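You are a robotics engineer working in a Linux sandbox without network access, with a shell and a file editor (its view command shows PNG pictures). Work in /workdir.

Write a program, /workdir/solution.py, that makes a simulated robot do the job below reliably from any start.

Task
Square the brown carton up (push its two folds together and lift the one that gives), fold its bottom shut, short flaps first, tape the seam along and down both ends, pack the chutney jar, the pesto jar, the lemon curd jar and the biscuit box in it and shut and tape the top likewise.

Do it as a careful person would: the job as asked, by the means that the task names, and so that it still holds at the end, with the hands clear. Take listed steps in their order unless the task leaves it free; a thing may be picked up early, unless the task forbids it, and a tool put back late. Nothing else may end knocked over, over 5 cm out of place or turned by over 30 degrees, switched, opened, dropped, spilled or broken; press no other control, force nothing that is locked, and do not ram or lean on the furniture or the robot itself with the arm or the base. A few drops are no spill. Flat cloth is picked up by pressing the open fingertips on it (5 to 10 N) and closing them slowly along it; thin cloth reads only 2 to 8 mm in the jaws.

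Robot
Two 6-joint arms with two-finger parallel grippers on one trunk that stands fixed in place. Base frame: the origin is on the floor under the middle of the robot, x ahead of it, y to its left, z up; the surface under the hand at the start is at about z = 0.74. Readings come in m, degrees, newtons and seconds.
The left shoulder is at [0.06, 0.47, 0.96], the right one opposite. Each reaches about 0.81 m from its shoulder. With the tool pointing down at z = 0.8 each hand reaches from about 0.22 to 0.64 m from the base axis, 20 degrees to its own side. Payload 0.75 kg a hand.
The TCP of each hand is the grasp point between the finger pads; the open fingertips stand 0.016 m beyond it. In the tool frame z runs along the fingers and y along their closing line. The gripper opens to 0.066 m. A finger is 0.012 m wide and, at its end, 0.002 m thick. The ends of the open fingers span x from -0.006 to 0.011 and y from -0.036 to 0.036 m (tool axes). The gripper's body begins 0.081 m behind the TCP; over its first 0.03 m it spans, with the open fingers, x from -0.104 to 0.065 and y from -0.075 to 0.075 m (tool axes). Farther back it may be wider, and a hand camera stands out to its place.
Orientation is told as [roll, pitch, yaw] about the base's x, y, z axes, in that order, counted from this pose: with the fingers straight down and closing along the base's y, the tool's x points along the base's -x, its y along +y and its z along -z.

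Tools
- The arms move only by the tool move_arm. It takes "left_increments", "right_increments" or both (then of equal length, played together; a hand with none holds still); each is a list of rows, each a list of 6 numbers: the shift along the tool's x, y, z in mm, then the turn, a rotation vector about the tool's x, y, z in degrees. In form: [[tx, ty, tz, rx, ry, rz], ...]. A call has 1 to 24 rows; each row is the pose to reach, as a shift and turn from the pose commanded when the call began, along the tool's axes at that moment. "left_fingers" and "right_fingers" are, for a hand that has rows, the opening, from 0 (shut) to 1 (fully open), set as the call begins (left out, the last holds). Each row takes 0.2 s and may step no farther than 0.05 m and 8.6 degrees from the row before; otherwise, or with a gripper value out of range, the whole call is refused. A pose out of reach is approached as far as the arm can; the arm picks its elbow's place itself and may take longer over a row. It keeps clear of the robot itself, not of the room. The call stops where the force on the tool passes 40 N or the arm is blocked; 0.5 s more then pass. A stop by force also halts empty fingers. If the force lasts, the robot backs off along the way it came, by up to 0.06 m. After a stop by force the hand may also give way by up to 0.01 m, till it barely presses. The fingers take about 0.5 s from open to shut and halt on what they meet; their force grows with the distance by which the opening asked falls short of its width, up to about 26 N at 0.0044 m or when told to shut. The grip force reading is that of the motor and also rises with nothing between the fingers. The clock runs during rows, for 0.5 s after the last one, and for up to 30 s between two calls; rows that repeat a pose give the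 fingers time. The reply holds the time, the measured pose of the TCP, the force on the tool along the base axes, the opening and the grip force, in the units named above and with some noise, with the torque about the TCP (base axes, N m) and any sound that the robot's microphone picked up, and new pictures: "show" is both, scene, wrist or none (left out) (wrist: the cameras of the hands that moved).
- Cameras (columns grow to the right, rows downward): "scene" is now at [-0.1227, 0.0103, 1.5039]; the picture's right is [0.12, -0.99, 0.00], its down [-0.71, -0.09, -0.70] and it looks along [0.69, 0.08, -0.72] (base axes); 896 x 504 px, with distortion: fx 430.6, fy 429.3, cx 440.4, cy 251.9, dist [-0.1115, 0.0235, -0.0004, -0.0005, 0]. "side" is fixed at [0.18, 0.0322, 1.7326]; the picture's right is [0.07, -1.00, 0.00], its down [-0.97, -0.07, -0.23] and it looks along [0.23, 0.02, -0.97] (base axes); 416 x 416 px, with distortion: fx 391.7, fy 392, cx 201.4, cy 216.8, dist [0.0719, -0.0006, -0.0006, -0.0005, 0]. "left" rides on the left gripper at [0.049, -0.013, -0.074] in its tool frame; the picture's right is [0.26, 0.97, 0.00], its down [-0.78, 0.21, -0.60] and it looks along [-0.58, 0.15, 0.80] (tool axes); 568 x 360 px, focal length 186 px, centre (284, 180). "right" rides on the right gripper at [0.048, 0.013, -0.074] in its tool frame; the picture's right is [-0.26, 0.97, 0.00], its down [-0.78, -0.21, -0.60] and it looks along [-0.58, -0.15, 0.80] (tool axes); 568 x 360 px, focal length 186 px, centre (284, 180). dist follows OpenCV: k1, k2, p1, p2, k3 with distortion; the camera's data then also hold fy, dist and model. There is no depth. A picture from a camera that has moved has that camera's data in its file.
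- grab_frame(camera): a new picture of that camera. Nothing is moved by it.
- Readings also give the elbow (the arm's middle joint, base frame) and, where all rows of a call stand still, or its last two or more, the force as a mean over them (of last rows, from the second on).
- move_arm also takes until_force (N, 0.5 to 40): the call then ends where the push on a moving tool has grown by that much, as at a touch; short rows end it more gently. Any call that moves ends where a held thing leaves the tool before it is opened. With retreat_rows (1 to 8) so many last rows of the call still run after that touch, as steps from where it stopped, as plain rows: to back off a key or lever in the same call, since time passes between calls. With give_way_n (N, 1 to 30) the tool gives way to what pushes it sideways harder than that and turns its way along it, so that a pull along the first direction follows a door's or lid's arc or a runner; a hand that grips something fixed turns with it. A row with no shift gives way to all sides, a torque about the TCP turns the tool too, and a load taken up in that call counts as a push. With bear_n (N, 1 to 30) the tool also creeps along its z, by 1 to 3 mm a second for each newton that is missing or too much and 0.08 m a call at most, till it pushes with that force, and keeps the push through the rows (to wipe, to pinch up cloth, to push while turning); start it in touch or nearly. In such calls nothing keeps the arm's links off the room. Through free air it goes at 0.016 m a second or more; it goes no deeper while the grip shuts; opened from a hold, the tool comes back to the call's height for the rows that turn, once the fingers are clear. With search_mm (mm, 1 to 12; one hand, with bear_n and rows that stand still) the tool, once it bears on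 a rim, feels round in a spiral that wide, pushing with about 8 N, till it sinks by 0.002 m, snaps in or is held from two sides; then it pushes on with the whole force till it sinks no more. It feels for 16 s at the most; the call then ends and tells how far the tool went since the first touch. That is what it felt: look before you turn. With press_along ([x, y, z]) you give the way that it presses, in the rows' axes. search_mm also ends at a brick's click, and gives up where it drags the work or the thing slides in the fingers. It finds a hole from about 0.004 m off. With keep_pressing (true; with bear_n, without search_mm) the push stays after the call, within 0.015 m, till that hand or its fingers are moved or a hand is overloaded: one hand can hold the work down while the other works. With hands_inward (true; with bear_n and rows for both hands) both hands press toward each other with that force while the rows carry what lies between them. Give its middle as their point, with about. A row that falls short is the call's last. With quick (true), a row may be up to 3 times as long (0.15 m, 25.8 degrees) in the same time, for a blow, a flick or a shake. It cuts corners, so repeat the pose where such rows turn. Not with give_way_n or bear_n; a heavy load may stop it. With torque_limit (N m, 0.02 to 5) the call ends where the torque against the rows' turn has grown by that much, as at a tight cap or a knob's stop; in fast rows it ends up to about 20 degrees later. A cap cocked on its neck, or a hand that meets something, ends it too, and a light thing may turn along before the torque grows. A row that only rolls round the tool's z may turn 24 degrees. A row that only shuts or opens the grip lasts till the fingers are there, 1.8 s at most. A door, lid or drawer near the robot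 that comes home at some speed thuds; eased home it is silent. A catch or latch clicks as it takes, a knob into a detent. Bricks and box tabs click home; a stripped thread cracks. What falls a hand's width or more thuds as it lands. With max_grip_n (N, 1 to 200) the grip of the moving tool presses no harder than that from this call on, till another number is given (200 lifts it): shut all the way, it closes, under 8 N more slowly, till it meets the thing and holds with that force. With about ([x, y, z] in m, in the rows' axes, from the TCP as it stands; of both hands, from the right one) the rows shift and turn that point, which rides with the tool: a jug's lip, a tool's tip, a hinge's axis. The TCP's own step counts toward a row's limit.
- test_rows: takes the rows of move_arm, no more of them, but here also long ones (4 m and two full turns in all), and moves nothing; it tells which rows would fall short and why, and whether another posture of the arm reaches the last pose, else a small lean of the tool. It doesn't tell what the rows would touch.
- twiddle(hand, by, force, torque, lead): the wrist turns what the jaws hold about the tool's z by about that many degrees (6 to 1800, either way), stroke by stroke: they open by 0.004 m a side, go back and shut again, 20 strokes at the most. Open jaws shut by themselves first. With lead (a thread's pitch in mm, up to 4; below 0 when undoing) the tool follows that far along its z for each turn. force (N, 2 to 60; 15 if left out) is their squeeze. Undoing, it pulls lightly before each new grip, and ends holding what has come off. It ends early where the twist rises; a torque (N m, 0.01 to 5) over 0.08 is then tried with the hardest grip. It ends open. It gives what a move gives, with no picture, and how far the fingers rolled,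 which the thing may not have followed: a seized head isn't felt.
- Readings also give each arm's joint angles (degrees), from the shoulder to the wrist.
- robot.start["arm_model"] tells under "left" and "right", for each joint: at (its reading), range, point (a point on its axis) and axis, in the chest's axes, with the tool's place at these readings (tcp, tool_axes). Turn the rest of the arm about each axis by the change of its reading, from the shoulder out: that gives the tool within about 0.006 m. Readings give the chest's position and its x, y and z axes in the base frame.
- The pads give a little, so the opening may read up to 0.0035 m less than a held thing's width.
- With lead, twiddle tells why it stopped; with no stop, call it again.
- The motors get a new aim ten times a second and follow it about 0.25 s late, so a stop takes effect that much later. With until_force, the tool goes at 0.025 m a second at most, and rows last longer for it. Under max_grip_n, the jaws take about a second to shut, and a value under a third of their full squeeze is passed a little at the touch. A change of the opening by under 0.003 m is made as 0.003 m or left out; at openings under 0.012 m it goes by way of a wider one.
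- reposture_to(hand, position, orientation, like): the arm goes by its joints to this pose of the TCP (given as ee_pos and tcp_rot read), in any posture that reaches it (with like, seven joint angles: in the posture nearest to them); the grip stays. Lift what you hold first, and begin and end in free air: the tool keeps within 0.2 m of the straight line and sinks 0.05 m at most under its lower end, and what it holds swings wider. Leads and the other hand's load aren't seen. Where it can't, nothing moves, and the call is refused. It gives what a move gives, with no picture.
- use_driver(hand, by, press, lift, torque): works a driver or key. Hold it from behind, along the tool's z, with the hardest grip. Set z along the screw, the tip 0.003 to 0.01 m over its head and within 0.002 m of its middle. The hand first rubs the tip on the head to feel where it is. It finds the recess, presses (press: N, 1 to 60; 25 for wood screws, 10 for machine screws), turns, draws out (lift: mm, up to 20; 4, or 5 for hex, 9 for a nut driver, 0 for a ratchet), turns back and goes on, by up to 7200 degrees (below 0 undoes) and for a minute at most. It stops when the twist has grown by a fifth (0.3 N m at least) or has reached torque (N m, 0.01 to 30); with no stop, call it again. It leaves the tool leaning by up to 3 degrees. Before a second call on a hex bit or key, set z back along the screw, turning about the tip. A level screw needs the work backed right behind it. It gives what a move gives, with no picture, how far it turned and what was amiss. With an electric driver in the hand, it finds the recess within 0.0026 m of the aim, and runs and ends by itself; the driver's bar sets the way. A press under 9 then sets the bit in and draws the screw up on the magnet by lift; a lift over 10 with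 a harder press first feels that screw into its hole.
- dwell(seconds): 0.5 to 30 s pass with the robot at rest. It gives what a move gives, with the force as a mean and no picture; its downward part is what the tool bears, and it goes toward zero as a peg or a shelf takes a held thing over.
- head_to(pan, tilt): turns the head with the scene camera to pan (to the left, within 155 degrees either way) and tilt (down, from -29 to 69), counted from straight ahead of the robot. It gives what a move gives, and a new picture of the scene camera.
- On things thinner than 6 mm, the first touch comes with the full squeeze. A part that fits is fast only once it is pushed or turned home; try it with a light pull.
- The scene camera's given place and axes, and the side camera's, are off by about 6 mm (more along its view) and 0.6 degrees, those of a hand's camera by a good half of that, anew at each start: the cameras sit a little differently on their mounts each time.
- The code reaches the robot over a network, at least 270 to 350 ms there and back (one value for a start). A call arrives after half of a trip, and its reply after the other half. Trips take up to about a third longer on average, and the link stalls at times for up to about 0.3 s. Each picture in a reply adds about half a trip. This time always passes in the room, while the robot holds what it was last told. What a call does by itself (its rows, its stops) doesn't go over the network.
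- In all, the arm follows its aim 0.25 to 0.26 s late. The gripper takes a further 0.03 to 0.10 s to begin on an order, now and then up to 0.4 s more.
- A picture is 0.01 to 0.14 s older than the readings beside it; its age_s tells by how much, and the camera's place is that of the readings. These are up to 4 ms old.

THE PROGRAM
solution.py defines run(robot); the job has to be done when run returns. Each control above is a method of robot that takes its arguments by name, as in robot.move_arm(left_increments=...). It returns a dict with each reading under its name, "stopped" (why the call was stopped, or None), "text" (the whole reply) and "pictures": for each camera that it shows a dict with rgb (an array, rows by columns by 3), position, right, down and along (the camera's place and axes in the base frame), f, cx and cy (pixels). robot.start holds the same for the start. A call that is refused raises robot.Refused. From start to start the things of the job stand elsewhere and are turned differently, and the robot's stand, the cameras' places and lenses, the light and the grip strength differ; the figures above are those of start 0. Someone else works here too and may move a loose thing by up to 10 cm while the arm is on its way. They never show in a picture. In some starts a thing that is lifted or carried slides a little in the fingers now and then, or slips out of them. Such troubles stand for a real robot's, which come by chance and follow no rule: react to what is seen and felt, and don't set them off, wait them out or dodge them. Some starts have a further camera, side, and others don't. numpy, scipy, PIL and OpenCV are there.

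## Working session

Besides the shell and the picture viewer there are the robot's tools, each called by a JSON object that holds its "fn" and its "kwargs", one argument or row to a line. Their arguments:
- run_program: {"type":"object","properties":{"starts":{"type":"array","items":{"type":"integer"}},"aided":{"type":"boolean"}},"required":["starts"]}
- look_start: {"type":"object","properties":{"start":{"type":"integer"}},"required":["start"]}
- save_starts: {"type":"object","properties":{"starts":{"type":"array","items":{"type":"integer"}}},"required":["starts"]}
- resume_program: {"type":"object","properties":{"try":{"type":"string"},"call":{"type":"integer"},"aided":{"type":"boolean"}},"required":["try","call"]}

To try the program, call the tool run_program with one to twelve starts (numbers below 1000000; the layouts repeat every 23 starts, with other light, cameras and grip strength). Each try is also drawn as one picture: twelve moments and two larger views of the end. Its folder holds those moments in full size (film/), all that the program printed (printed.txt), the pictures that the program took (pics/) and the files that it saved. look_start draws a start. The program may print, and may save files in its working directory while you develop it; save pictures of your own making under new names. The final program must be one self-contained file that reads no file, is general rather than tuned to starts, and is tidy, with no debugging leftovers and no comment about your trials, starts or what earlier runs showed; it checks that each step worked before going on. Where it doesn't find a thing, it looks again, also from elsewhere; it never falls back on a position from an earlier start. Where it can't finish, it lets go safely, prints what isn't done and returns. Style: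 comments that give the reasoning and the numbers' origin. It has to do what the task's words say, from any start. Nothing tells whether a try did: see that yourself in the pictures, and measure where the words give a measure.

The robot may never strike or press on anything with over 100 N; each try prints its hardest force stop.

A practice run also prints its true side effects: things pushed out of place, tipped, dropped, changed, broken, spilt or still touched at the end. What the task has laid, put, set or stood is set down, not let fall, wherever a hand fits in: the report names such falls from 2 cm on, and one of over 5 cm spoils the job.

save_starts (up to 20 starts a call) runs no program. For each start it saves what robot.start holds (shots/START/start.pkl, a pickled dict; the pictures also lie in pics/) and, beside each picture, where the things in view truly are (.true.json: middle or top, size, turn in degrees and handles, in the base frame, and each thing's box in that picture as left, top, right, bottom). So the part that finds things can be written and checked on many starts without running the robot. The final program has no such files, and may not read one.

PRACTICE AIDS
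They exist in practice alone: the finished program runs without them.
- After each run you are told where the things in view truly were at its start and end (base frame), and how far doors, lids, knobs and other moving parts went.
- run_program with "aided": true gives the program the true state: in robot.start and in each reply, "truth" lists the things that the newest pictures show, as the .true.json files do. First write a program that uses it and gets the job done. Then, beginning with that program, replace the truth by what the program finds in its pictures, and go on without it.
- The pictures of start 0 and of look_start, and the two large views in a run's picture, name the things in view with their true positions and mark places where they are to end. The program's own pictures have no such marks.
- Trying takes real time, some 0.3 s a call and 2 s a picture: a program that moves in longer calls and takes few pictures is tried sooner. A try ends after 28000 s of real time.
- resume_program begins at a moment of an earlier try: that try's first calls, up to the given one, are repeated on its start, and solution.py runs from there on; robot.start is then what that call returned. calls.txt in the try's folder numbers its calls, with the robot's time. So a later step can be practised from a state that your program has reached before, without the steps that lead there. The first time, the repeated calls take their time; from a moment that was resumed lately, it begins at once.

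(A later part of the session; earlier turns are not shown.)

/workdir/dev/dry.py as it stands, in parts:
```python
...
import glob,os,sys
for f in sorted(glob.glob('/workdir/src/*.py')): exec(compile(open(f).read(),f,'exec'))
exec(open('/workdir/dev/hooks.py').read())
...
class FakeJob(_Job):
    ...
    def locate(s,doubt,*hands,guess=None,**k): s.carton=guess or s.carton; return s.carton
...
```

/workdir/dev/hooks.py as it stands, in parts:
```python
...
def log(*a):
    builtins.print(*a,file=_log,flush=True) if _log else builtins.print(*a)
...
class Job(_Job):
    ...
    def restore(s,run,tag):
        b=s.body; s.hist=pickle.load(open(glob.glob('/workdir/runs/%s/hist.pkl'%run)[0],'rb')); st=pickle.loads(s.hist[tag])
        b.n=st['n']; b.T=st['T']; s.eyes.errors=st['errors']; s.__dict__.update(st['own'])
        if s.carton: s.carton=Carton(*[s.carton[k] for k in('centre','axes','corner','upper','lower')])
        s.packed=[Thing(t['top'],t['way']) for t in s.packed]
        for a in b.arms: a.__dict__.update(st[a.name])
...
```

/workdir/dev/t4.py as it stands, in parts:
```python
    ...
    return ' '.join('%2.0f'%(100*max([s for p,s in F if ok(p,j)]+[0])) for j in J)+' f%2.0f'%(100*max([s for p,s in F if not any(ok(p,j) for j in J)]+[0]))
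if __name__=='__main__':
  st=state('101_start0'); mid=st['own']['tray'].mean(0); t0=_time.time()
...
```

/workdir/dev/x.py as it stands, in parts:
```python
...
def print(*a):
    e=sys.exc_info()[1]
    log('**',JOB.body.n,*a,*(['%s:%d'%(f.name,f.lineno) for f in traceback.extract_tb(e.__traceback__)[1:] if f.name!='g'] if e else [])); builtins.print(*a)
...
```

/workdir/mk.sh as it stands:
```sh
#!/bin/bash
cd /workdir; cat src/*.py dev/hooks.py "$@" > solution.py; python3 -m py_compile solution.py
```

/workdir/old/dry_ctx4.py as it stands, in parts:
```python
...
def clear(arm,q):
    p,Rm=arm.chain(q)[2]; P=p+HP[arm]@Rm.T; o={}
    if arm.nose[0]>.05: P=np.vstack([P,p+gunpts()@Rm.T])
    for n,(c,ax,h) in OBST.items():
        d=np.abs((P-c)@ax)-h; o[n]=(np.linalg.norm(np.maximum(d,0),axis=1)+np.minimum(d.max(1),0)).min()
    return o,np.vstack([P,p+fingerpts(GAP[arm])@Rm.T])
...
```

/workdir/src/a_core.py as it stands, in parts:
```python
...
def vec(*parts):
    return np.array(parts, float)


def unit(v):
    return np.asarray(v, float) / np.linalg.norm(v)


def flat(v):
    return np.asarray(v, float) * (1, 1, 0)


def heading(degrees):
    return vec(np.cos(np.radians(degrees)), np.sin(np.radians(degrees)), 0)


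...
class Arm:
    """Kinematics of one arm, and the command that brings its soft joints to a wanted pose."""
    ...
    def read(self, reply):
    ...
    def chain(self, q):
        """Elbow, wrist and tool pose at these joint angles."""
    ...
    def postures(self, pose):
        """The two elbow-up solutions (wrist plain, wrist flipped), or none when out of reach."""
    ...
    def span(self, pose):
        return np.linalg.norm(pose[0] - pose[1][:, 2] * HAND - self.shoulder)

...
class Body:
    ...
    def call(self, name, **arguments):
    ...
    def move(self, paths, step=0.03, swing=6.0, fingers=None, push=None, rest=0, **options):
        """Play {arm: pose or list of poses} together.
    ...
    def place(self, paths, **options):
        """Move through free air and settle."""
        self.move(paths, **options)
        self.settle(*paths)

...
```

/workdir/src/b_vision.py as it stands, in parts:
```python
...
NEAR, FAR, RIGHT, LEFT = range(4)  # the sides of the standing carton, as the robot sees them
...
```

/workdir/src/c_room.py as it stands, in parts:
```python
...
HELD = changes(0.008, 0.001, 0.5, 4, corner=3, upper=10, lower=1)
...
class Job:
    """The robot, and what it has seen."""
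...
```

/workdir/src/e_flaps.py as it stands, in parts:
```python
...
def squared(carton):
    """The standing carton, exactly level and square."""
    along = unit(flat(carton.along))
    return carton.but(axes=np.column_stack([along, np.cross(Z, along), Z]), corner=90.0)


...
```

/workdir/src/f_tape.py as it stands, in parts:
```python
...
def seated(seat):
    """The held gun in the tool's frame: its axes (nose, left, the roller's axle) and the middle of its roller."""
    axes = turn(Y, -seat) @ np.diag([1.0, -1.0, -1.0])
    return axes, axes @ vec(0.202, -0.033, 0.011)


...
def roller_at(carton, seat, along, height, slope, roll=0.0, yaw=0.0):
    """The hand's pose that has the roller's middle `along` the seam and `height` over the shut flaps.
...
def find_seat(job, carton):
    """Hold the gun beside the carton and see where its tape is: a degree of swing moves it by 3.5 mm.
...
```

```bash
cd /workdir && cat > /tmp/b.py <<'E'
exec(''.join(open('/workdir/src/'+f).read() for f in sorted(__import__('os').listdir('/workdir/src'))))
R=Arm('right')
def mom(p,load=.2,q=None):
    q=R.postures(p) if q is None else [q]
    if not q: return 9
    e,w,(t,ax)=R.chain(q[0]); u=unit(flat(w-R.shoulder)); x=lambda v:(v-R.shoulder)@u
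    return .79*x(e)*.7+.74*x(e+(w-e)*.63)+.9*x(w+ax[:,2]*.09)+load*x(t+ax@seated(49)[1]/2)
if __name__=='__main__':
  for q2,q3 in ((35.5,70),(40.5,65),(40,50),(44.4,60),(45,48.3),(49.2,55.7)): print(q2,q3,'%.3f'%mom(None,q=vec(0,q2,q3,62,74,-58)),end=' | ')
  print()
  for name,(x,y,z) in dict(b=(.365,-.075,.919),bfar=(.39,-.04,.919),top=(.345,-.055,.845),topfar=(.365,-.035,.845)).items():
   for yaw in (160,155,150,145,140):
    class C: along=heading(yaw); side=np.cross(Z,along); lid=vec(x,y,z)
    o=''
    for st in ((121,-14,-4),(121,-14,0),(121,-22,0),(128,-14,0),(128,-22,0),(135,-22,0)):
        p=roller_at(C,50,-.13,-.04,*st); o+=' %.2f/%.3f'%(mom(p),R.span(roller_at(C,50,-.13,0,*st)))
    o+=' | top'
    for st in ((-.085,.008,84),(0,.008,100),(.095,.008,47),(.135,0,16,8),(.111,-.035,16,8),(.111,-.035,16,0),(.111,-.035,16,-8)):
        p=roller_at(C,50,*st); o+=' %.2f/%.3f'%(mom(p),R.span(p))
    print(name,yaw,o)
E
python3 /tmp/b.py
```

```text
35.5 70 0.993 | 40.5 65 1.035 | 40 50 1.068 | 44.4 60 1.068 | 45 48.3 1.101 | 49.2 55.7 1.099 | 
b 160  1.08/0.592 1.12/0.610 1.08/0.585 9.00/0.632 1.15/0.611 9.00/0.636 | top 0.84/0.536 0.84/0.534 0.73/0.465 0.93/0.503 0.92/0.482 0.89/0.465 0.87/0.450
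b 155  1.02/0.565 1.06/0.582 1.02/0.556 1.12/0.603 1.08/0.581 1.15/0.605 | top 0.82/0.527 0.82/0.524 0.79/0.490 1.01/0.538 0.98/0.517 0.96/0.501 0.94/0.487
b 150  0.96/0.536 0.99/0.554 0.95/0.526 1.05/0.574 1.02/0.550 1.08/0.573 | top 0.80/0.518 0.80/0.515 0.85/0.515 1.08/0.573 1.05/0.551 1.02/0.536 1.00/0.522
b 145  0.89/0.508 0.93/0.525 0.89/0.495 0.99/0.543 0.95/0.518 1.01/0.540 | top 0.77/0.511 0.77/0.506 0.91/0.540 9.00/0.607 1.11/0.584 1.09/0.570 1.07/0.557
b 140  0.83/0.479 0.86/0.496 0.82/0.464 0.92/0.512 0.88/0.485 0.95/0.506 | top 0.75/0.504 0.75/0.497 0.97/0.564 9.00/0.639 9.00/0.616 1.15/0.602 1.13/0.591
bfar 160  9.00/0.622 9.00/0.640 1.16/0.614 9.00/0.662 9.00/0.640 9.00/0.665 | top 0.95/0.569 0.95/0.568 0.82/0.494 1.00/0.528 0.98/0.508 0.95/0.491 0.93/0.476
bfar 155  1.10/0.593 1.14/0.611 1.09/0.584 9.00/0.632 1.16/0.609 9.00/0.633 | top 0.92/0.560 0.92/0.558 0.88/0.520 1.07/0.565 1.05/0.545 1.02/0.528 1.00/0.513
bfar 150  1.03/0.564 1.07/0.582 1.02/0.553 1.13/0.601 1.09/0.576 1.15/0.600 | top 0.90/0.551 0.90/0.548 0.94/0.545 1.15/0.601 1.12/0.580 1.09/0.564 1.07/0.550
bfar 145  0.97/0.534 1.00/0.552 0.96/0.521 1.06/0.570 1.02/0.543 1.08/0.566 | top 0.88/0.544 0.87/0.539 1.00/0.571 9.00/0.636 9.00/0.614 1.16/0.599 1.13/0.586
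bfar 140  0.90/0.505 0.94/0.522 0.89/0.489 0.99/0.538 0.95/0.510 1.01/0.531 | top 0.86/0.536 0.85/0.531 1.07/0.596 9.00/0.669 9.00/0.647 9.00/0.633 9.00/0.620
top 160  1.06/0.555 1.09/0.573 1.06/0.551 1.15/0.599 1.12/0.580 9.00/0.608 | top 0.84/0.492 0.84/0.491 0.79/0.450 1.00/0.519 0.99/0.502 0.96/0.488 0.94/0.476
top 155  1.00/0.526 1.03/0.544 1.00/0.519 1.09/0.569 1.06/0.548 1.12/0.576 | top 0.82/0.482 0.82/0.481 0.85/0.477 1.07/0.554 1.05/0.537 1.02/0.523 1.01/0.512
top 150  0.94/0.496 0.97/0.514 0.94/0.488 1.03/0.537 1.00/0.515 1.06/0.542 | top 0.79/0.474 0.79/0.471 0.91/0.503 1.13/0.589 1.11/0.571 1.08/0.558 1.07/0.547
top 145  0.88/0.465 0.91/0.484 0.88/0.455 0.97/0.505 0.94/0.482 1.00/0.508 | top 0.77/0.466 0.77/0.462 0.96/0.530 9.00/0.623 1.17/0.604 1.14/0.592 1.12/0.582
top 140  0.82/0.434 0.85/0.453 0.81/0.422 0.91/0.473 0.87/0.447 0.93/0.473 | top 0.75/0.459 0.75/0.453 1.02/0.555 9.00/0.655 9.00/0.636 9.00/0.624 9.00/0.615
topfar 160  1.11/0.578 1.15/0.597 1.11/0.574 9.00/0.622 1.17/0.603 9.00/0.631 | top 0.90/0.516 0.90/0.516 0.84/0.467 1.03/0.531 1.02/0.515 0.99/0.500 0.97/0.488
topfar 155  1.05/0.549 1.09/0.567 1.05/0.542 1.15/0.592 1.11/0.570 1.17/0.598 | top 0.88/0.507 0.88/0.506 0.90/0.494 1.10/0.567 1.08/0.551 1.06/0.537 1.04/0.525
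topfar 150  0.99/0.518 1.03/0.537 0.99/0.510 1.08/0.560 1.05/0.537 1.11/0.564 | top 0.86/0.498 0.86/0.496 0.95/0.521 1.17/0.603 1.14/0.586 1.12/0.572 1.10/0.561
topfar 145  0.93/0.487 0.97/0.506 0.93/0.477 1.02/0.527 0.99/0.503 1.04/0.529 | top 0.84/0.490 0.84/0.486 1.01/0.547 9.00/0.637 9.00/0.619 9.00/0.606 1.16/0.596
topfar 140  0.87/0.456 0.90/0.474 0.86/0.443 0.96/0.494 0.92/0.468 0.98/0.493 | top 0.82/0.483 0.82/0.478 1.07/0.574 9.00/0.671 9.00/0.652 9.00/0.640 9.00/0.630
```

```bash
cd /workdir && cat dev/pic.py | head -30; CROP=330,0,680,300 SC=1.1 COLS=4 python3 dev/pic.py 111_start48:325 111_start53:299,665 111_start67:326 111_start62:406 111_start52:296 111_start47:303 111_start49:675
```

```text
"""pic.py RUN:call[:cam] ... -> v/m.png ; env CROP, SC, COLS. Picture of that call (log numbering)."""
import sys,glob,os,re,json
from PIL import Image,ImageDraw
crop=tuple(map(int,os.environ.get('CROP','280,130,620,400').split(','))); sc=float(os.environ.get('SC',1.5)); cols=int(os.environ.get('COLS',3))
ims=[]
for a in sys.argv[1:]:
    run,ns=a.split(':'); d='/workdir/runs/'+run
    calls=[l for l in open(d+'/calls.txt') if re.match(r'\s*\d+',l)]
    ns_=[int(l.split()[0]) for l in calls if 'grab_frame' in l or 'head_to' in l]
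    fs=[f for f in sorted(glob.glob(d+'/pics/*.png'),key=lambda f:int(os.path.basename(f).split('_')[0])) if not os.path.basename(f).startswith('000')]
    pics=list(zip(ns_[::-1],fs[::-1]))
    for n in map(int,ns.split(',')):
        t,f=min(pics,key=lambda p:abs(p[0]-n-.4))
        im=Image.open(f).convert('RGB'); k=sc
        if 'scene' in f: im=im.crop(crop)
        else: k=sc*(crop[2]-crop[0])/im.width
        im=im.resize((int(im.width*k),int(im.height*k)),Image.LANCZOS); ImageDraw.Draw(im).text((3,3),'%s #%d %s'%(run,n,os.path.basename(f)[:-4]),fill=(0,0,255)); ims.append(im)
w=max(i.width for i in ims);h=max(i.height for i in ims)
W=Image.new('RGB',(w*min(cols,len(ims)),h*((len(ims)+cols-1)//cols)))
for k,i in enumerate(ims): W.paste(i,(k%cols*w,k//cols*h))
W.save('/workdir/v/m.png'); print(W.size)
(1540, 660)
```

View /workdir/v/m.png

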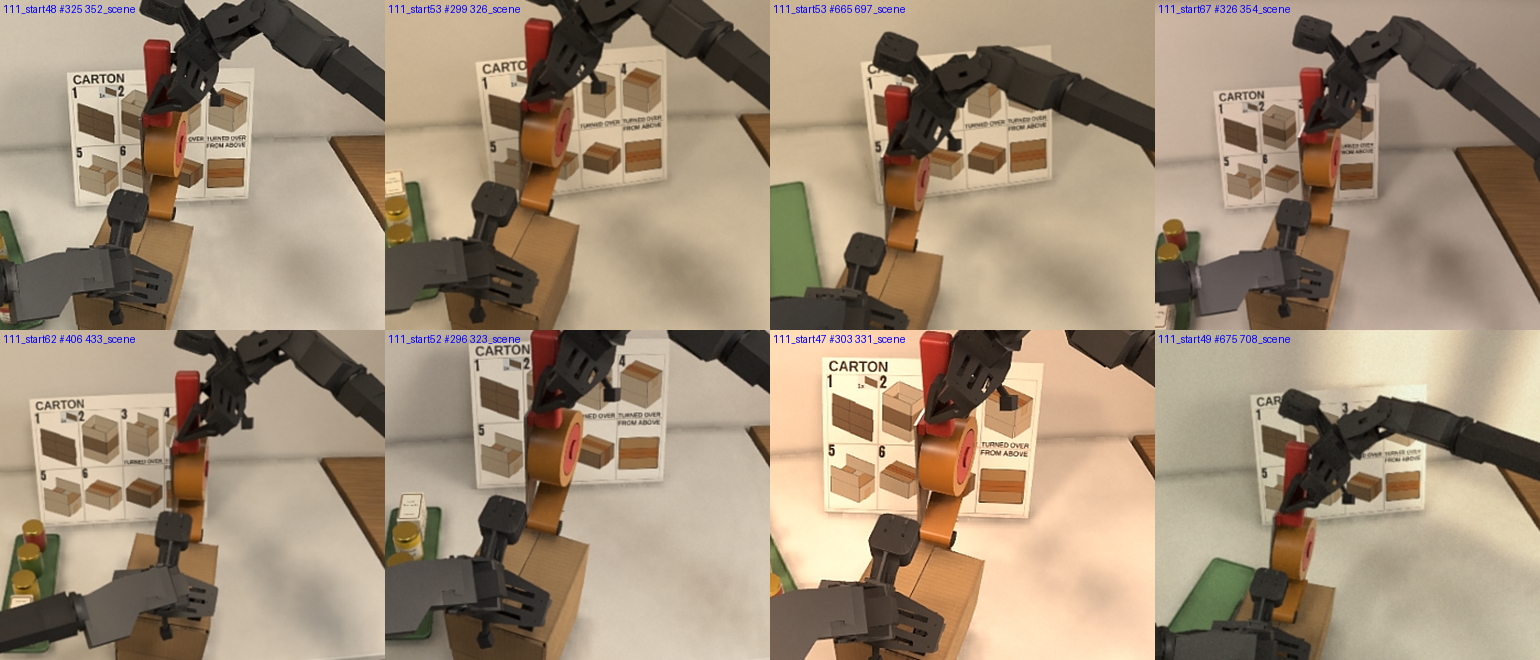

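```bash
cd /workdir
cp /tmp/b.py dev/mom.py; cat > dev/u3.py <<'E'
WATCH=('fwall',)
def fwall(job):
    body = job.body
    left, right = body.arms
    carton = squared(job.locate(HELD))
    a, s = carton.along, carton.side
    seat = find_seat(job, carton)
    right.nose = seated(seat)[1]
    def roll(*stages, push=None, step=0.005, **options):
        body.move({right: [roller_at(carton, seat, *stage) for stage in stages]}, step=step, swing=3,
                  push=None if push is None else {right: push}, **options)
    roll((-0.15, -0.04, 130,-20,-15), step=0.02)
    for h,Ws in ((-.04,((132,-18,-15),(132,-22,-12),(130,-25,-9),(128,-25,-6))),(-.023,((132,-40,-6),(130,-33,-6),(128,-25,-6))),(-.003,((130,-25,-9),(128,-25,-6)))):
      for W in Ws:
        body.place({right: roller_at(carton, seat, -.135, h, *W)})
        body.heard.clear()
        for f in (6,8):
            roll((-0.112, h, *W), push=a * f,step=.03)
            roll((-0.132, h, *W), push=a * 0,step=.01)
            log(h,W,f,body.heard)
            if body.heard: break
        if body.heard: break
def run(robot):
    global JOB; JOB=job=Job(robot); job.restore('111_start48','lay_tape')
    try: fwall(job)
    except Failed as e: log(e)
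    job.body.call('head_to',pan=150,tilt=-25)
E
./mk.sh dev/x.py dev/u3.py
```

```text
(no output)
```

{"fn": "resume_program", "kwargs": {
  "try": "111_start48",
  "call": 285,
  "aided": true
}}

```text
start 48: the program ran to its end; ended at 606 s after 115 calls; force stops 0; side effects: carton back bottom is still touched; carton front bottom is still touched; tape gun is still touched; picture: runs/115_start48/film.png
truly, at the start (base frame, m): brown carton middle [0.429, -0.182, 0.742], turned -73.0 degrees; chutney jar middle [0.392, 0.156, 0.778], turned -81.0 degrees; brown carton inside top [0.386, -0.195, 0.818], turned -73.0 degrees; pesto jar middle [0.468, 0.179, 0.778], turned -72.0 degrees; lemon curd jar middle [0.545, 0.202, 0.778], turned -63.0 degrees; biscuit box middle [0.622, 0.225, 0.774], turned -73.0 degrees; brown carton left bottom flap middle [0.34, -0.183, 0.748], turned to 0.0 degrees (shut 90.0, open 0.0); brown carton front bottom flap middle [0.344, -0.208, 0.742], turned to 0.0 degrees (shut 90.0, open 0.0); brown carton left wall middle [0.421, -0.158, 0.748], turned to 2.0 degrees (shut 90.0, open 0.0); brown carton left top flap middle [0.502, -0.132, 0.748], turned to 0.0 degrees (shut 90.0, open 0.0); brown carton front top flap middle [0.513, -0.155, 0.742], turned to 0.0 degrees (shut 90.0, open 0.0); brown carton back bottom flap middle [0.389, -0.351, 0.751], turned to 0.0 degrees (shut 90.0, open 0.0); brown carton back wall middle [0.473, -0.325, 0.751], turned to 178.0 degrees (shut 90.0, open 0.0); brown carton back top flap middle [0.558, -0.298, 0.751], turned to 0.0 degrees (shut 90.0, open 0.0); yellow napkin middle [0.471, 0.499, 0.742], its own corners [[0.65, 0.323, 0.74], [0.651, 0.676, 0.74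], [0.29, 0.673, 0.74], [0.29, 0.324, 0.74]], 100% lying open
truly, at the end (base frame, m): brown carton middle [0.406, -0.01, 0.866], turned 158.0 degrees; chutney jar middle [0.392, 0.157, 0.778], turned -81.0 degrees; brown carton inside top [0.377, -0.081, 0.911], turned 158.0 degrees; pesto jar middle [0.468, 0.18, 0.778], turned -72.0 degrees; lemon curd jar middle [0.545, 0.202, 0.778], turned -63.0 degrees; biscuit box middle [0.622, 0.225, 0.774], turned -73.0 degrees; brown carton back bottom flap middle [0.356, -0.114, 0.917], turned to 90.3 degrees (shut 90.0, open 0.0); red tape gun middle [0.595, -0.254, 0.982], turned 175.0 degrees; brown carton front bottom flap middle [0.392, -0.045, 0.917], turned to 90.3 degrees (shut 90.0, open 0.0); brown carton back wall middle [0.342, -0.149, 0.866], turned to 92.6 degrees (shut 90.0, open 0.0); brown carton left bottom flap middle [0.433, -0.102, 0.913], turned to 90.0 degrees (shut 90.0, open 0.0); brown carton left wall middle [0.468, -0.119, 0.866], turned to 87.4 degrees (shut 90.0, open 0.0); brown carton back top flap middle [0.342, -0.148, 0.778], turned to 1.8 degrees (shut 90.0, open 0.0); brown carton front top flap middle [0.406, -0.011, 0.778], turned to 1.3 degrees (shut 90.0, open 0.0); brown carton left top flap middle [0.469, -0.119, 0.782], turned to -1.1 degrees (shut 90.0, open 0.0); leaflet middle [0.786, -0.185, 0.873], turned -91.0 degrees
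truly, parts that move: brown carton left bottom flap turns from 90 (shut) to 0 (open) degrees: 0 at the start, -0.5 to 97.6 on the way, 90 at the end; brown carton front bottom flap turns from 90 (shut) to 0 (open) degrees: 0 at the start, -34 to 90.3 on the way, 90.3 at the end; brown carton left wall turns from 90 (shut) to 0 (open) degrees: 2 at the start, 2 to 135 on the way, 87.4 at the end; brown carton left top flap turns from 90 (shut) to 0 (open) degrees: 0 at the start, -1.2 to 0 on the way, -1.1 at the end; brown carton front top flap turns from 90 (shut) to 0 (open) degrees: 0 at the start, -2.6 to 4.7 on the way, 1.3 at the end; brown carton back bottom flap turns from 90 (shut) to 0 (open) degrees: 0 at the start, -12.7 to 90.3 on the way, 90.3 at the end; brown carton back wall turns from 90 (shut) to 0 (open) degrees: 178 at the start, 45 to 178 on the way, 92.6 at the end; brown carton back top flap turns from 90 (shut) to 0 (open) degrees: 0 at the start, -0.9 to 5.2 on the way, 1.8 at the end
```

```bash
cd /workdir && grep -v heard runs/115_start48/log.txt | cut -c1-150; ./TT 115_start48 285 400 | sed -E 's/ C [0-9]+ -?[0-9]+ [0-9]+//' | cut -c1-110
```

```text
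#286 fwall:2342 sh(91) T (375 -79 866) yaw 158 tilt 0 c87 u(90 90 90 90) | d(-1 -3 -3) r(0 0 -0) c0 u(0 -5 -1 1)
#289 seat 49.3 dz -1 12 112 112 tool(-3 7 -1) seat 49.3 -10.9
-0.04 (132, -18, -15) 6 []
-0.04 (132, -18, -15) 8 []
-0.04 (132, -22, -12) 6 []
-0.04 (132, -22, -12) 8 []
-0.04 (130, -25, -9) 6 []
-0.04 (130, -25, -9) 8 []
-0.04 (128, -25, -6) 6 []
-0.04 (128, -25, -6) 8 []
-0.023 (132, -40, -6) 6 []
-0.023 (132, -40, -6) 8 []
-0.023 (130, -33, -6) 6 []
-0.023 (130, -33, -6) 8 []
-0.023 (128, -25, -6) 6 []
-0.023 (128, -25, -6) 8 []
-0.003 (130, -25, -9) 6 []
-0.003 (130, -25, -9) 8 []
-0.003 (128, -25, -6) 6 []
-0.003 (128, -25, -6) 8 []
287 18 F(-10 1 -6) g21.7 lz 69  r(446 -217 969) lag 
288 18 F(-10 2 -7) g21.7 lz 4  r(457 -261 931) lag 
290 49 F(-12 -0 -3) g21.7 lz 5 T(-155 6 -46) R(-148 4 -46) G(-150 1 -40) p128 
292 52 F(3 0 -3) g21.7 lz 5 T(-140 4 -46) R(-134 1 -45) G(-135 -0 -40) p130 
294 52 F(6 1 -8) g21.7 lz 5 T(-138 4 -45) R(-131 1 -44) G(-135 -0 -40) p130 
296 55 F(18 -1 -6) g22.3 lz 3 T(-118 1 -52) R(-105 -1 -43) G(-112 -0 -40) p127 
298 56 F(-12 -2 -4) g22.2 lz 1 T(-148 6 -48) R(-134 4 -42) G(-132 -0 -40) p127 
300 55 F(18 -2 -6) g22.9 lz 4 T(-118 -0 -57) R(-100 -1 -44) G(-113 -1 -40) p125 
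302 56 F(-12 -1 -4) g22.6 lz 2 T(-149 10 -53) R(-135 3 -42) G(-133 -1 -40) p126 
304 52 F(-12 -0 -4) g22.5 lz 3 T(-151 7 -56) R(-135 2 -44) G(-136 -1 -40) p126 
306 52 F(3 1 -3) g22.5 lz -1 T(-151 5 -50) R(-137 -1 -39) G(-136 -1 -40) p127 
308 55 F(17 0 -6) g22.6 lz 5 T(-116 1 -55) R(-101 -4 -44) G(-113 -1 -40) p128 
310 56 F(-11 -1 -4) g22.5 lz 2 T(-150 11 -53) R(-136 2 -42) G(-133 -1 -40) p127 
312 55 F(18 -0 -6) g23.1 lz 5 T(-117 5 -62) R(-98 -4 -45) G(-113 -1 -40) p126 
314 56 F(-12 -0 -3) g22.8 lz 3 T(-152 14 -60) R(-136 2 -44) G(-133 -1 -40) p125 
316 52 F(-13 0 -3) g22.6 lz 4 T(-151 16 -59) R(-138 0 -45) G(-136 -1 -40) p125 
318 52 F(-3 0 -5) g22.6 lz 2 T(-149 17 -57) R(-136 -1 -42) G(-136 -1 -40) p126 
320 55 F(17 -0 -6) g22.8 lz 2 T(-116 14 -60) R(-100 -2 -42) G(-113 -1 -40) p126 
322 56 F(-13 -0 -4) g22.6 lz 1 T(-147 21 -56) R(-134 1 -40) G(-133 -1 -40) p126 
324 55 F(16 -0 -7) g23.1 lz 6 T(-115 15 -66) R(-96 -4 -45) G(-113 -1 -40) p125 
326 56 F(-12 -1 -4) g22.8 lz 3 T(-150 28 -63) R(-135 1 -43) G(-133 -1 -40) p125 
328 52 F(-14 -1 -4) g22.8 lz 2 T(-152 25 -62) R(-135 -1 -42) G(-136 -1 -40) p123 
330 52 F(17 1 -6) g22.8 lz 4 T(-150 26 -62) R(-135 0 -44) G(-136 -1 -40) p124 
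332 55 F(17 1 -5) g22.9 lz 5 T(-116 23 -64) R(-97 -3 -44) G(-113 -1 -40) p124 
334 56 F(-10 -2 -3) g22.8 lz 1 T(-151 31 -62) R(-135 3 -41) G(-133 -1 -40) p123 
336 55 F(17 -0 -7) g23.2 lz 4 T(-115 25 -68) R(-94 -2 -43) G(-113 -1 -40) p122 
338 56 F(-13 -1 -5) g22.8 lz 1 T(-152 33 -63) R(-135 3 -41) G(-133 -1 -40) p122 
340 52 F(-7 -0 -2) g22.1 lz 5 T(-146 63 -63) R(-135 3 -29) G(-136 -1 -23) p129 
342 52 F(3 0 -8) g21.9 lz 3 T(-145 60 -59) R(-135 1 -26) G(-136 -1 -23) p129 
344 55 F(15 -0 -8) g22.1 lz 2 T(-113 63 -65) R(-97 -6 -25) G(-113 -1 -23) p127 
346 56 F(-12 -0 -3) g22.1 lz 0 T(-149 69 -65) R(-134 0 -24) G(-133 -1 -23) p126 
348 55 F(13 0 -8) g22.2 lz 5 T(-110 82 -70) R(-89 -7 -26) G(-113 -1 -23) p126 
350 56 F(-11 -1 -2) g22.1 lz 0 T(-153 88 -69) R(-133 2 -24) G(-133 -1 -23) p124 
352 52 F(2 -0 -8) g22.1 lz 2 T(-154 87 -61) R(-134 -3 -25) G(-136 -1 -23) p123 
354 52 F(1 1 -10) g22.1 lz 0 T(-155 92 -59) R(-136 -1 -24) G(-136 -1 -23) p123 
356 55 F(13 -0 -8) g22.1 lz 5 T(-107 86 -58) R(-85 -4 -24) G(-113 -1 -23) p125 
358 56 F(-12 1 -4) g22.1 lz 1 T(-156 93 -60) R(-137 1 -25) G(-133 -1 -23) p123 
360 55 F(15 1 -8) g22.1 lz 5 T(-106 88 -59) R(-82 -7 -25) G(-113 -1 -23) p125 
362 56 F(-9 -0 -3) g22.1 lz 2 T(-155 98 -60) R(-135 2 -26) G(-133 -1 -23) p123 
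364 52 F(4 -1 -8) g22.1 lz 4 T(-154 101 -48) R(-135 0 -27) G(-136 -1 -23) p123 
366 52 F(7 1 -9) g22.1 lz 3 T(-154 101 -46) R(-136 1 -26) G(-136 -1 -23) p123 
368 55 F(14 2 -7) g22.1 lz 4 T(-108 93 -44) R(-86 -6 -24) G(-113 -1 -23) p124 
370 56 F(-13 -1 -5) g22.1 lz -1 T(-155 99 -44) R(-136 0 -23) G(-133 -1 -23) p122 
372 55 F(15 1 -5) g22.1 lz 3 T(-106 91 -42) R(-83 -8 -22) G(-113 -1 -23) p124 
374 56 F(-14 -1 -4) g22.1 lz -1 T(-155 98 -45) R(-138 2 -24) G(-133 -1 -23) p122 
376 52 F(16 2 -5) g22.1 lz 2 T(-152 101 -28) R(-136 2 -6) G(-136 -1 -3) p124 
378 52 F(15 -1 -5) g22.1 lz 0 T(-150 97 -27) R(-136 -0 -4) G(-136 -1 -3) p124 
380 55 F(14 3 -6) g22.1 lz 4 T(-105 90 -26) R(-87 -8 -3) G(-113 -1 -3) p126 
382 56 F(-13 -1 -5) g22.1 lz -0 T(-150 97 -27) R(-135 0 -3) G(-133 -1 -3) p124 
384 55 F(17 0 -5) g22.1 lz 3 T(-106 89 -26) R(-86 -8 -3) G(-113 -1 -3) p125 
386 56 F(-13 1 -5) g22.1 lz -0 T(-152 99 -28) R(-136 2 -3) G(-133 -1 -3) p123 
388 52 F(-14 -0 -5) g22.1 lz 1 T(-157 95 -28) R(-137 -1 -4) G(-136 -1 -3) p122 
390 52 F(14 0 -3) g22.1 lz 2 T(-156 95 -29) R(-136 -1 -5) G(-136 -1 -3) p122 
392 55 F(15 3 -6) g22.1 lz 5 T(-111 90 -26) R(-87 -7 -3) G(-113 -1 -3) p124 
394 56 F(-14 -1 -5) g22.1 lz 1 T(-155 96 -28) R(-135 2 -5) G(-133 -1 -3) p122 
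396 55 F(16 1 -5) g22.1 lz 3 T(-106 89 -24) R(-82 -7 -2) G(-113 -1 -3) p124 
398 56 F(-13 0 -5) g22.1 lz 1 T(-154 96 -27) R(-136 2 -5) G(-133 -1 -3) p122 
```

```bash
cd /workdir
python3 - <<'E'
s=open('/workdir/dev/u3.py').read()
a=s.index("    roll((-0.15, -0.04, 130"); b=s.index("def run")
s=s[:a]+'''    W=114,-14,1
    roll((-0.15, -0.038, *W), step=0.02)
    for h in (-.038,-.02,0):
        body.place({right: roller_at(carton, seat, -.14, h, *W)})
        body.heard.clear()
        for f in (0,2,4,6):
            roll((-0.15, h, *W), step=.02)
            right.push=a*f
            roll((-0.11, h, *W), step=.05)
            roll((-0.132, h, *W), push=a * 0,step=.02)
            log(h,W,f,body.heard)
            if body.heard: break
'''+s[b:]
open('/workdir/dev/u3.py','w').write(s)
E
./mk.sh dev/x.py dev/u3.py
```

```text
(no output)
```

{"fn": "resume_program", "kwargs": {
  "try": "111_start48",
  "call": 285,
  "aided": true
}}

```text
start 48: the program ran to its end; ended at 519 s after 15 calls; force stops 1, the hardest at 40 N; side effects: carton back bottom is still touched; carton front bottom is still touched; tape gun is still touched; picture: runs/116_start48/film.png
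truly, at the start (base frame, m): brown carton middle [0.429, -0.182, 0.742], turned -73.0 degrees; chutney jar middle [0.392, 0.156, 0.778], turned -81.0 degrees; brown carton inside top [0.386, -0.195, 0.818], turned -73.0 degrees; pesto jar middle [0.468, 0.179, 0.778], turned -72.0 degrees; lemon curd jar middle [0.545, 0.202, 0.778], turned -63.0 degrees; biscuit box middle [0.622, 0.225, 0.774], turned -73.0 degrees; brown carton left bottom flap middle [0.34, -0.183, 0.748], turned to 0.0 degrees (shut 90.0, open 0.0); brown carton front bottom flap middle [0.344, -0.208, 0.742], turned to 0.0 degrees (shut 90.0, open 0.0); brown carton left wall middle [0.421, -0.158, 0.748], turned to 2.0 degrees (shut 90.0, open 0.0); brown carton left top flap middle [0.502, -0.132, 0.748], turned to 0.0 degrees (shut 90.0, open 0.0); brown carton front top flap middle [0.513, -0.155, 0.742], turned to 0.0 degrees (shut 90.0, open 0.0); brown carton back bottom flap middle [0.389, -0.351, 0.751], turned to 0.0 degrees (shut 90.0, open 0.0); brown carton back wall middle [0.473, -0.325, 0.751], turned to 178.0 degrees (shut 90.0, open 0.0); brown carton back top flap middle [0.558, -0.298, 0.751], turned to 0.0 degrees (shut 90.0, open 0.0); yellow napkin middle [0.471, 0.499, 0.742], its own corners [[0.65, 0.323, 0.74], [0.651, 0.676, 0.74], [0.29, 0.673, 0.74], [0.29, 0.324, 0.74]], 100% lying open
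truly, at the end (base frame, m): brown carton middle [0.406, -0.01, 0.866], turned 158.0 degrees; chutney jar middle [0.392, 0.157, 0.778], turned -81.0 degrees; brown carton inside top [0.377, -0.082, 0.911], turned 158.0 degrees; pesto jar middle [0.468, 0.18, 0.778], turned -72.0 degrees; lemon curd jar middle [0.545, 0.202, 0.778], turned -63.0 degrees; biscuit box middle [0.622, 0.225, 0.774], turned -73.0 degrees; brown carton right bottom flap middle [0.315, -0.058, 0.914], turned to 89.6 degrees (shut 90.0, open 0.0); brown carton back bottom flap middle [0.357, -0.115, 0.921], turned to 84.9 degrees (shut 90.0, open 0.0); brown carton right wall middle [0.28, -0.042, 0.866], turned to 87.4 degrees (shut 90.0, open 0.0); red tape gun middle [0.588, -0.197, 0.946], turned 137.0 degrees; brown carton front bottom flap middle [0.392, -0.046, 0.919], turned to 86.5 degrees (shut 90.0, open 0.0); brown carton back wall middle [0.342, -0.15, 0.866], turned to 92.6 degrees (shut 90.0, open 0.0); brown carton left bottom flap middle [0.434, -0.103, 0.913], turned to 89.6 degrees (shut 90.0, open 0.0); brown carton right top flap middle [0.28, -0.042, 0.782], turned to 0.8 degrees (shut 90.0, open 0.0); brown carton left wall middle [0.468, -0.119, 0.866], turned to 87.4 degrees (shut 90.0, open 0.0); brown carton front top flap middle [0.406, -0.011, 0.778], turned to 0.8 degrees (shut 90.0, open 0.0)
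truly, parts that move: brown carton left bottom flap turns from 90 (shut) to 0 (open) degrees: 0 at the start, 0 to 90 on the way, 89.6 at the end; brown carton front bottom flap turns from 90 (shut) to 0 (open) degrees: 0 at the start, 0 to 90.3 on the way, 86.5 at the end; brown carton left wall turns from 90 (shut) to 0 (open) degrees: 2 at the start, 2 to 87.4 on the way, 87.4 at the end; brown carton left top flap turns from 90 (shut) to 0 (open) degrees: 0 at the start, 0 to 0 on the way, 0 at the end; brown carton front top flap turns from 90 (shut) to 0 (open) degrees: 0 at the start, 0 to 0.8 on the way, 0.8 at the end; brown carton back bottom flap turns from 90 (shut) to 0 (open) degrees: 0 at the start, 0 to 90.3 on the way, 84.9 at the end; brown carton back wall turns from 90 (shut) to 0 (open) degrees: 178 at the start, 92.6 to 178 on the way, 92.6 at the end; brown carton back top flap turns from 90 (shut) to 0 (open) degrees: 0 at the start, 0 to 2.5 on the way, 2.5 at the end
```

```bash
cd /workdir && r=$(ls runs | sort | tail -1); echo $r; grep -v heard runs/$r/log.txt | cut -c1-150; ./TT $r 285 400 | sed -E 's/ C [0-9]+ -?[0-9]+ [0-9]+//' | cut -c1-110
```

```text
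116_start48
#286 fwall:2342 sh(91) T (375 -79 866) yaw 158 tilt 0 c87 u(90 90 90 90) | d(-1 -3 -3) r(0 0 -0) c0 u(0 -5 -1 1)
#289 seat 49.3 dz -1 12 112 112 tool(-4 6 -1) seat 49.3 -10.6
STOPPED 298 stopped in row 3 (right hand): the force on the tool passed its limit at 40 N (the readings are from after the fwall:2357
stopped in row 3 (right hand): the force on the tool passed its limit at 40 N
287 18 F(-10 1 -6) g21.7 lz 69  r(446 -217 969) lag 
288 18 F(-3 1 -4) g21.7 lz 4  r(457 -260 931) lag 
290 50 F(-15 -1 -6) g21.7 lz 5 T(-155 4 -42) R(-148 2 -43) G(-150 -0 -38) p115 
292 52 F(19 3 -3) g21.7 lz 10 T(-149 5 -48) R(-141 3 -48) G(-140 -0 -38) p114 
294 52 F(10 2 -6) g21.7 lz 3 T(-145 2 -39) R(-139 1 -41) G(-140 -0 -38) p115 
296 55 F(-14 -3 -8) g21.7 lz -4 T(-155 1 -33) R(-149 -1 -34) G(-150 -0 -38) p115 
298 57 F(-11 -2 -5) g21.7 lz 41 T(-133 9 -73) R(-123 5 -74) G(-111 -1 -38) p117 
```

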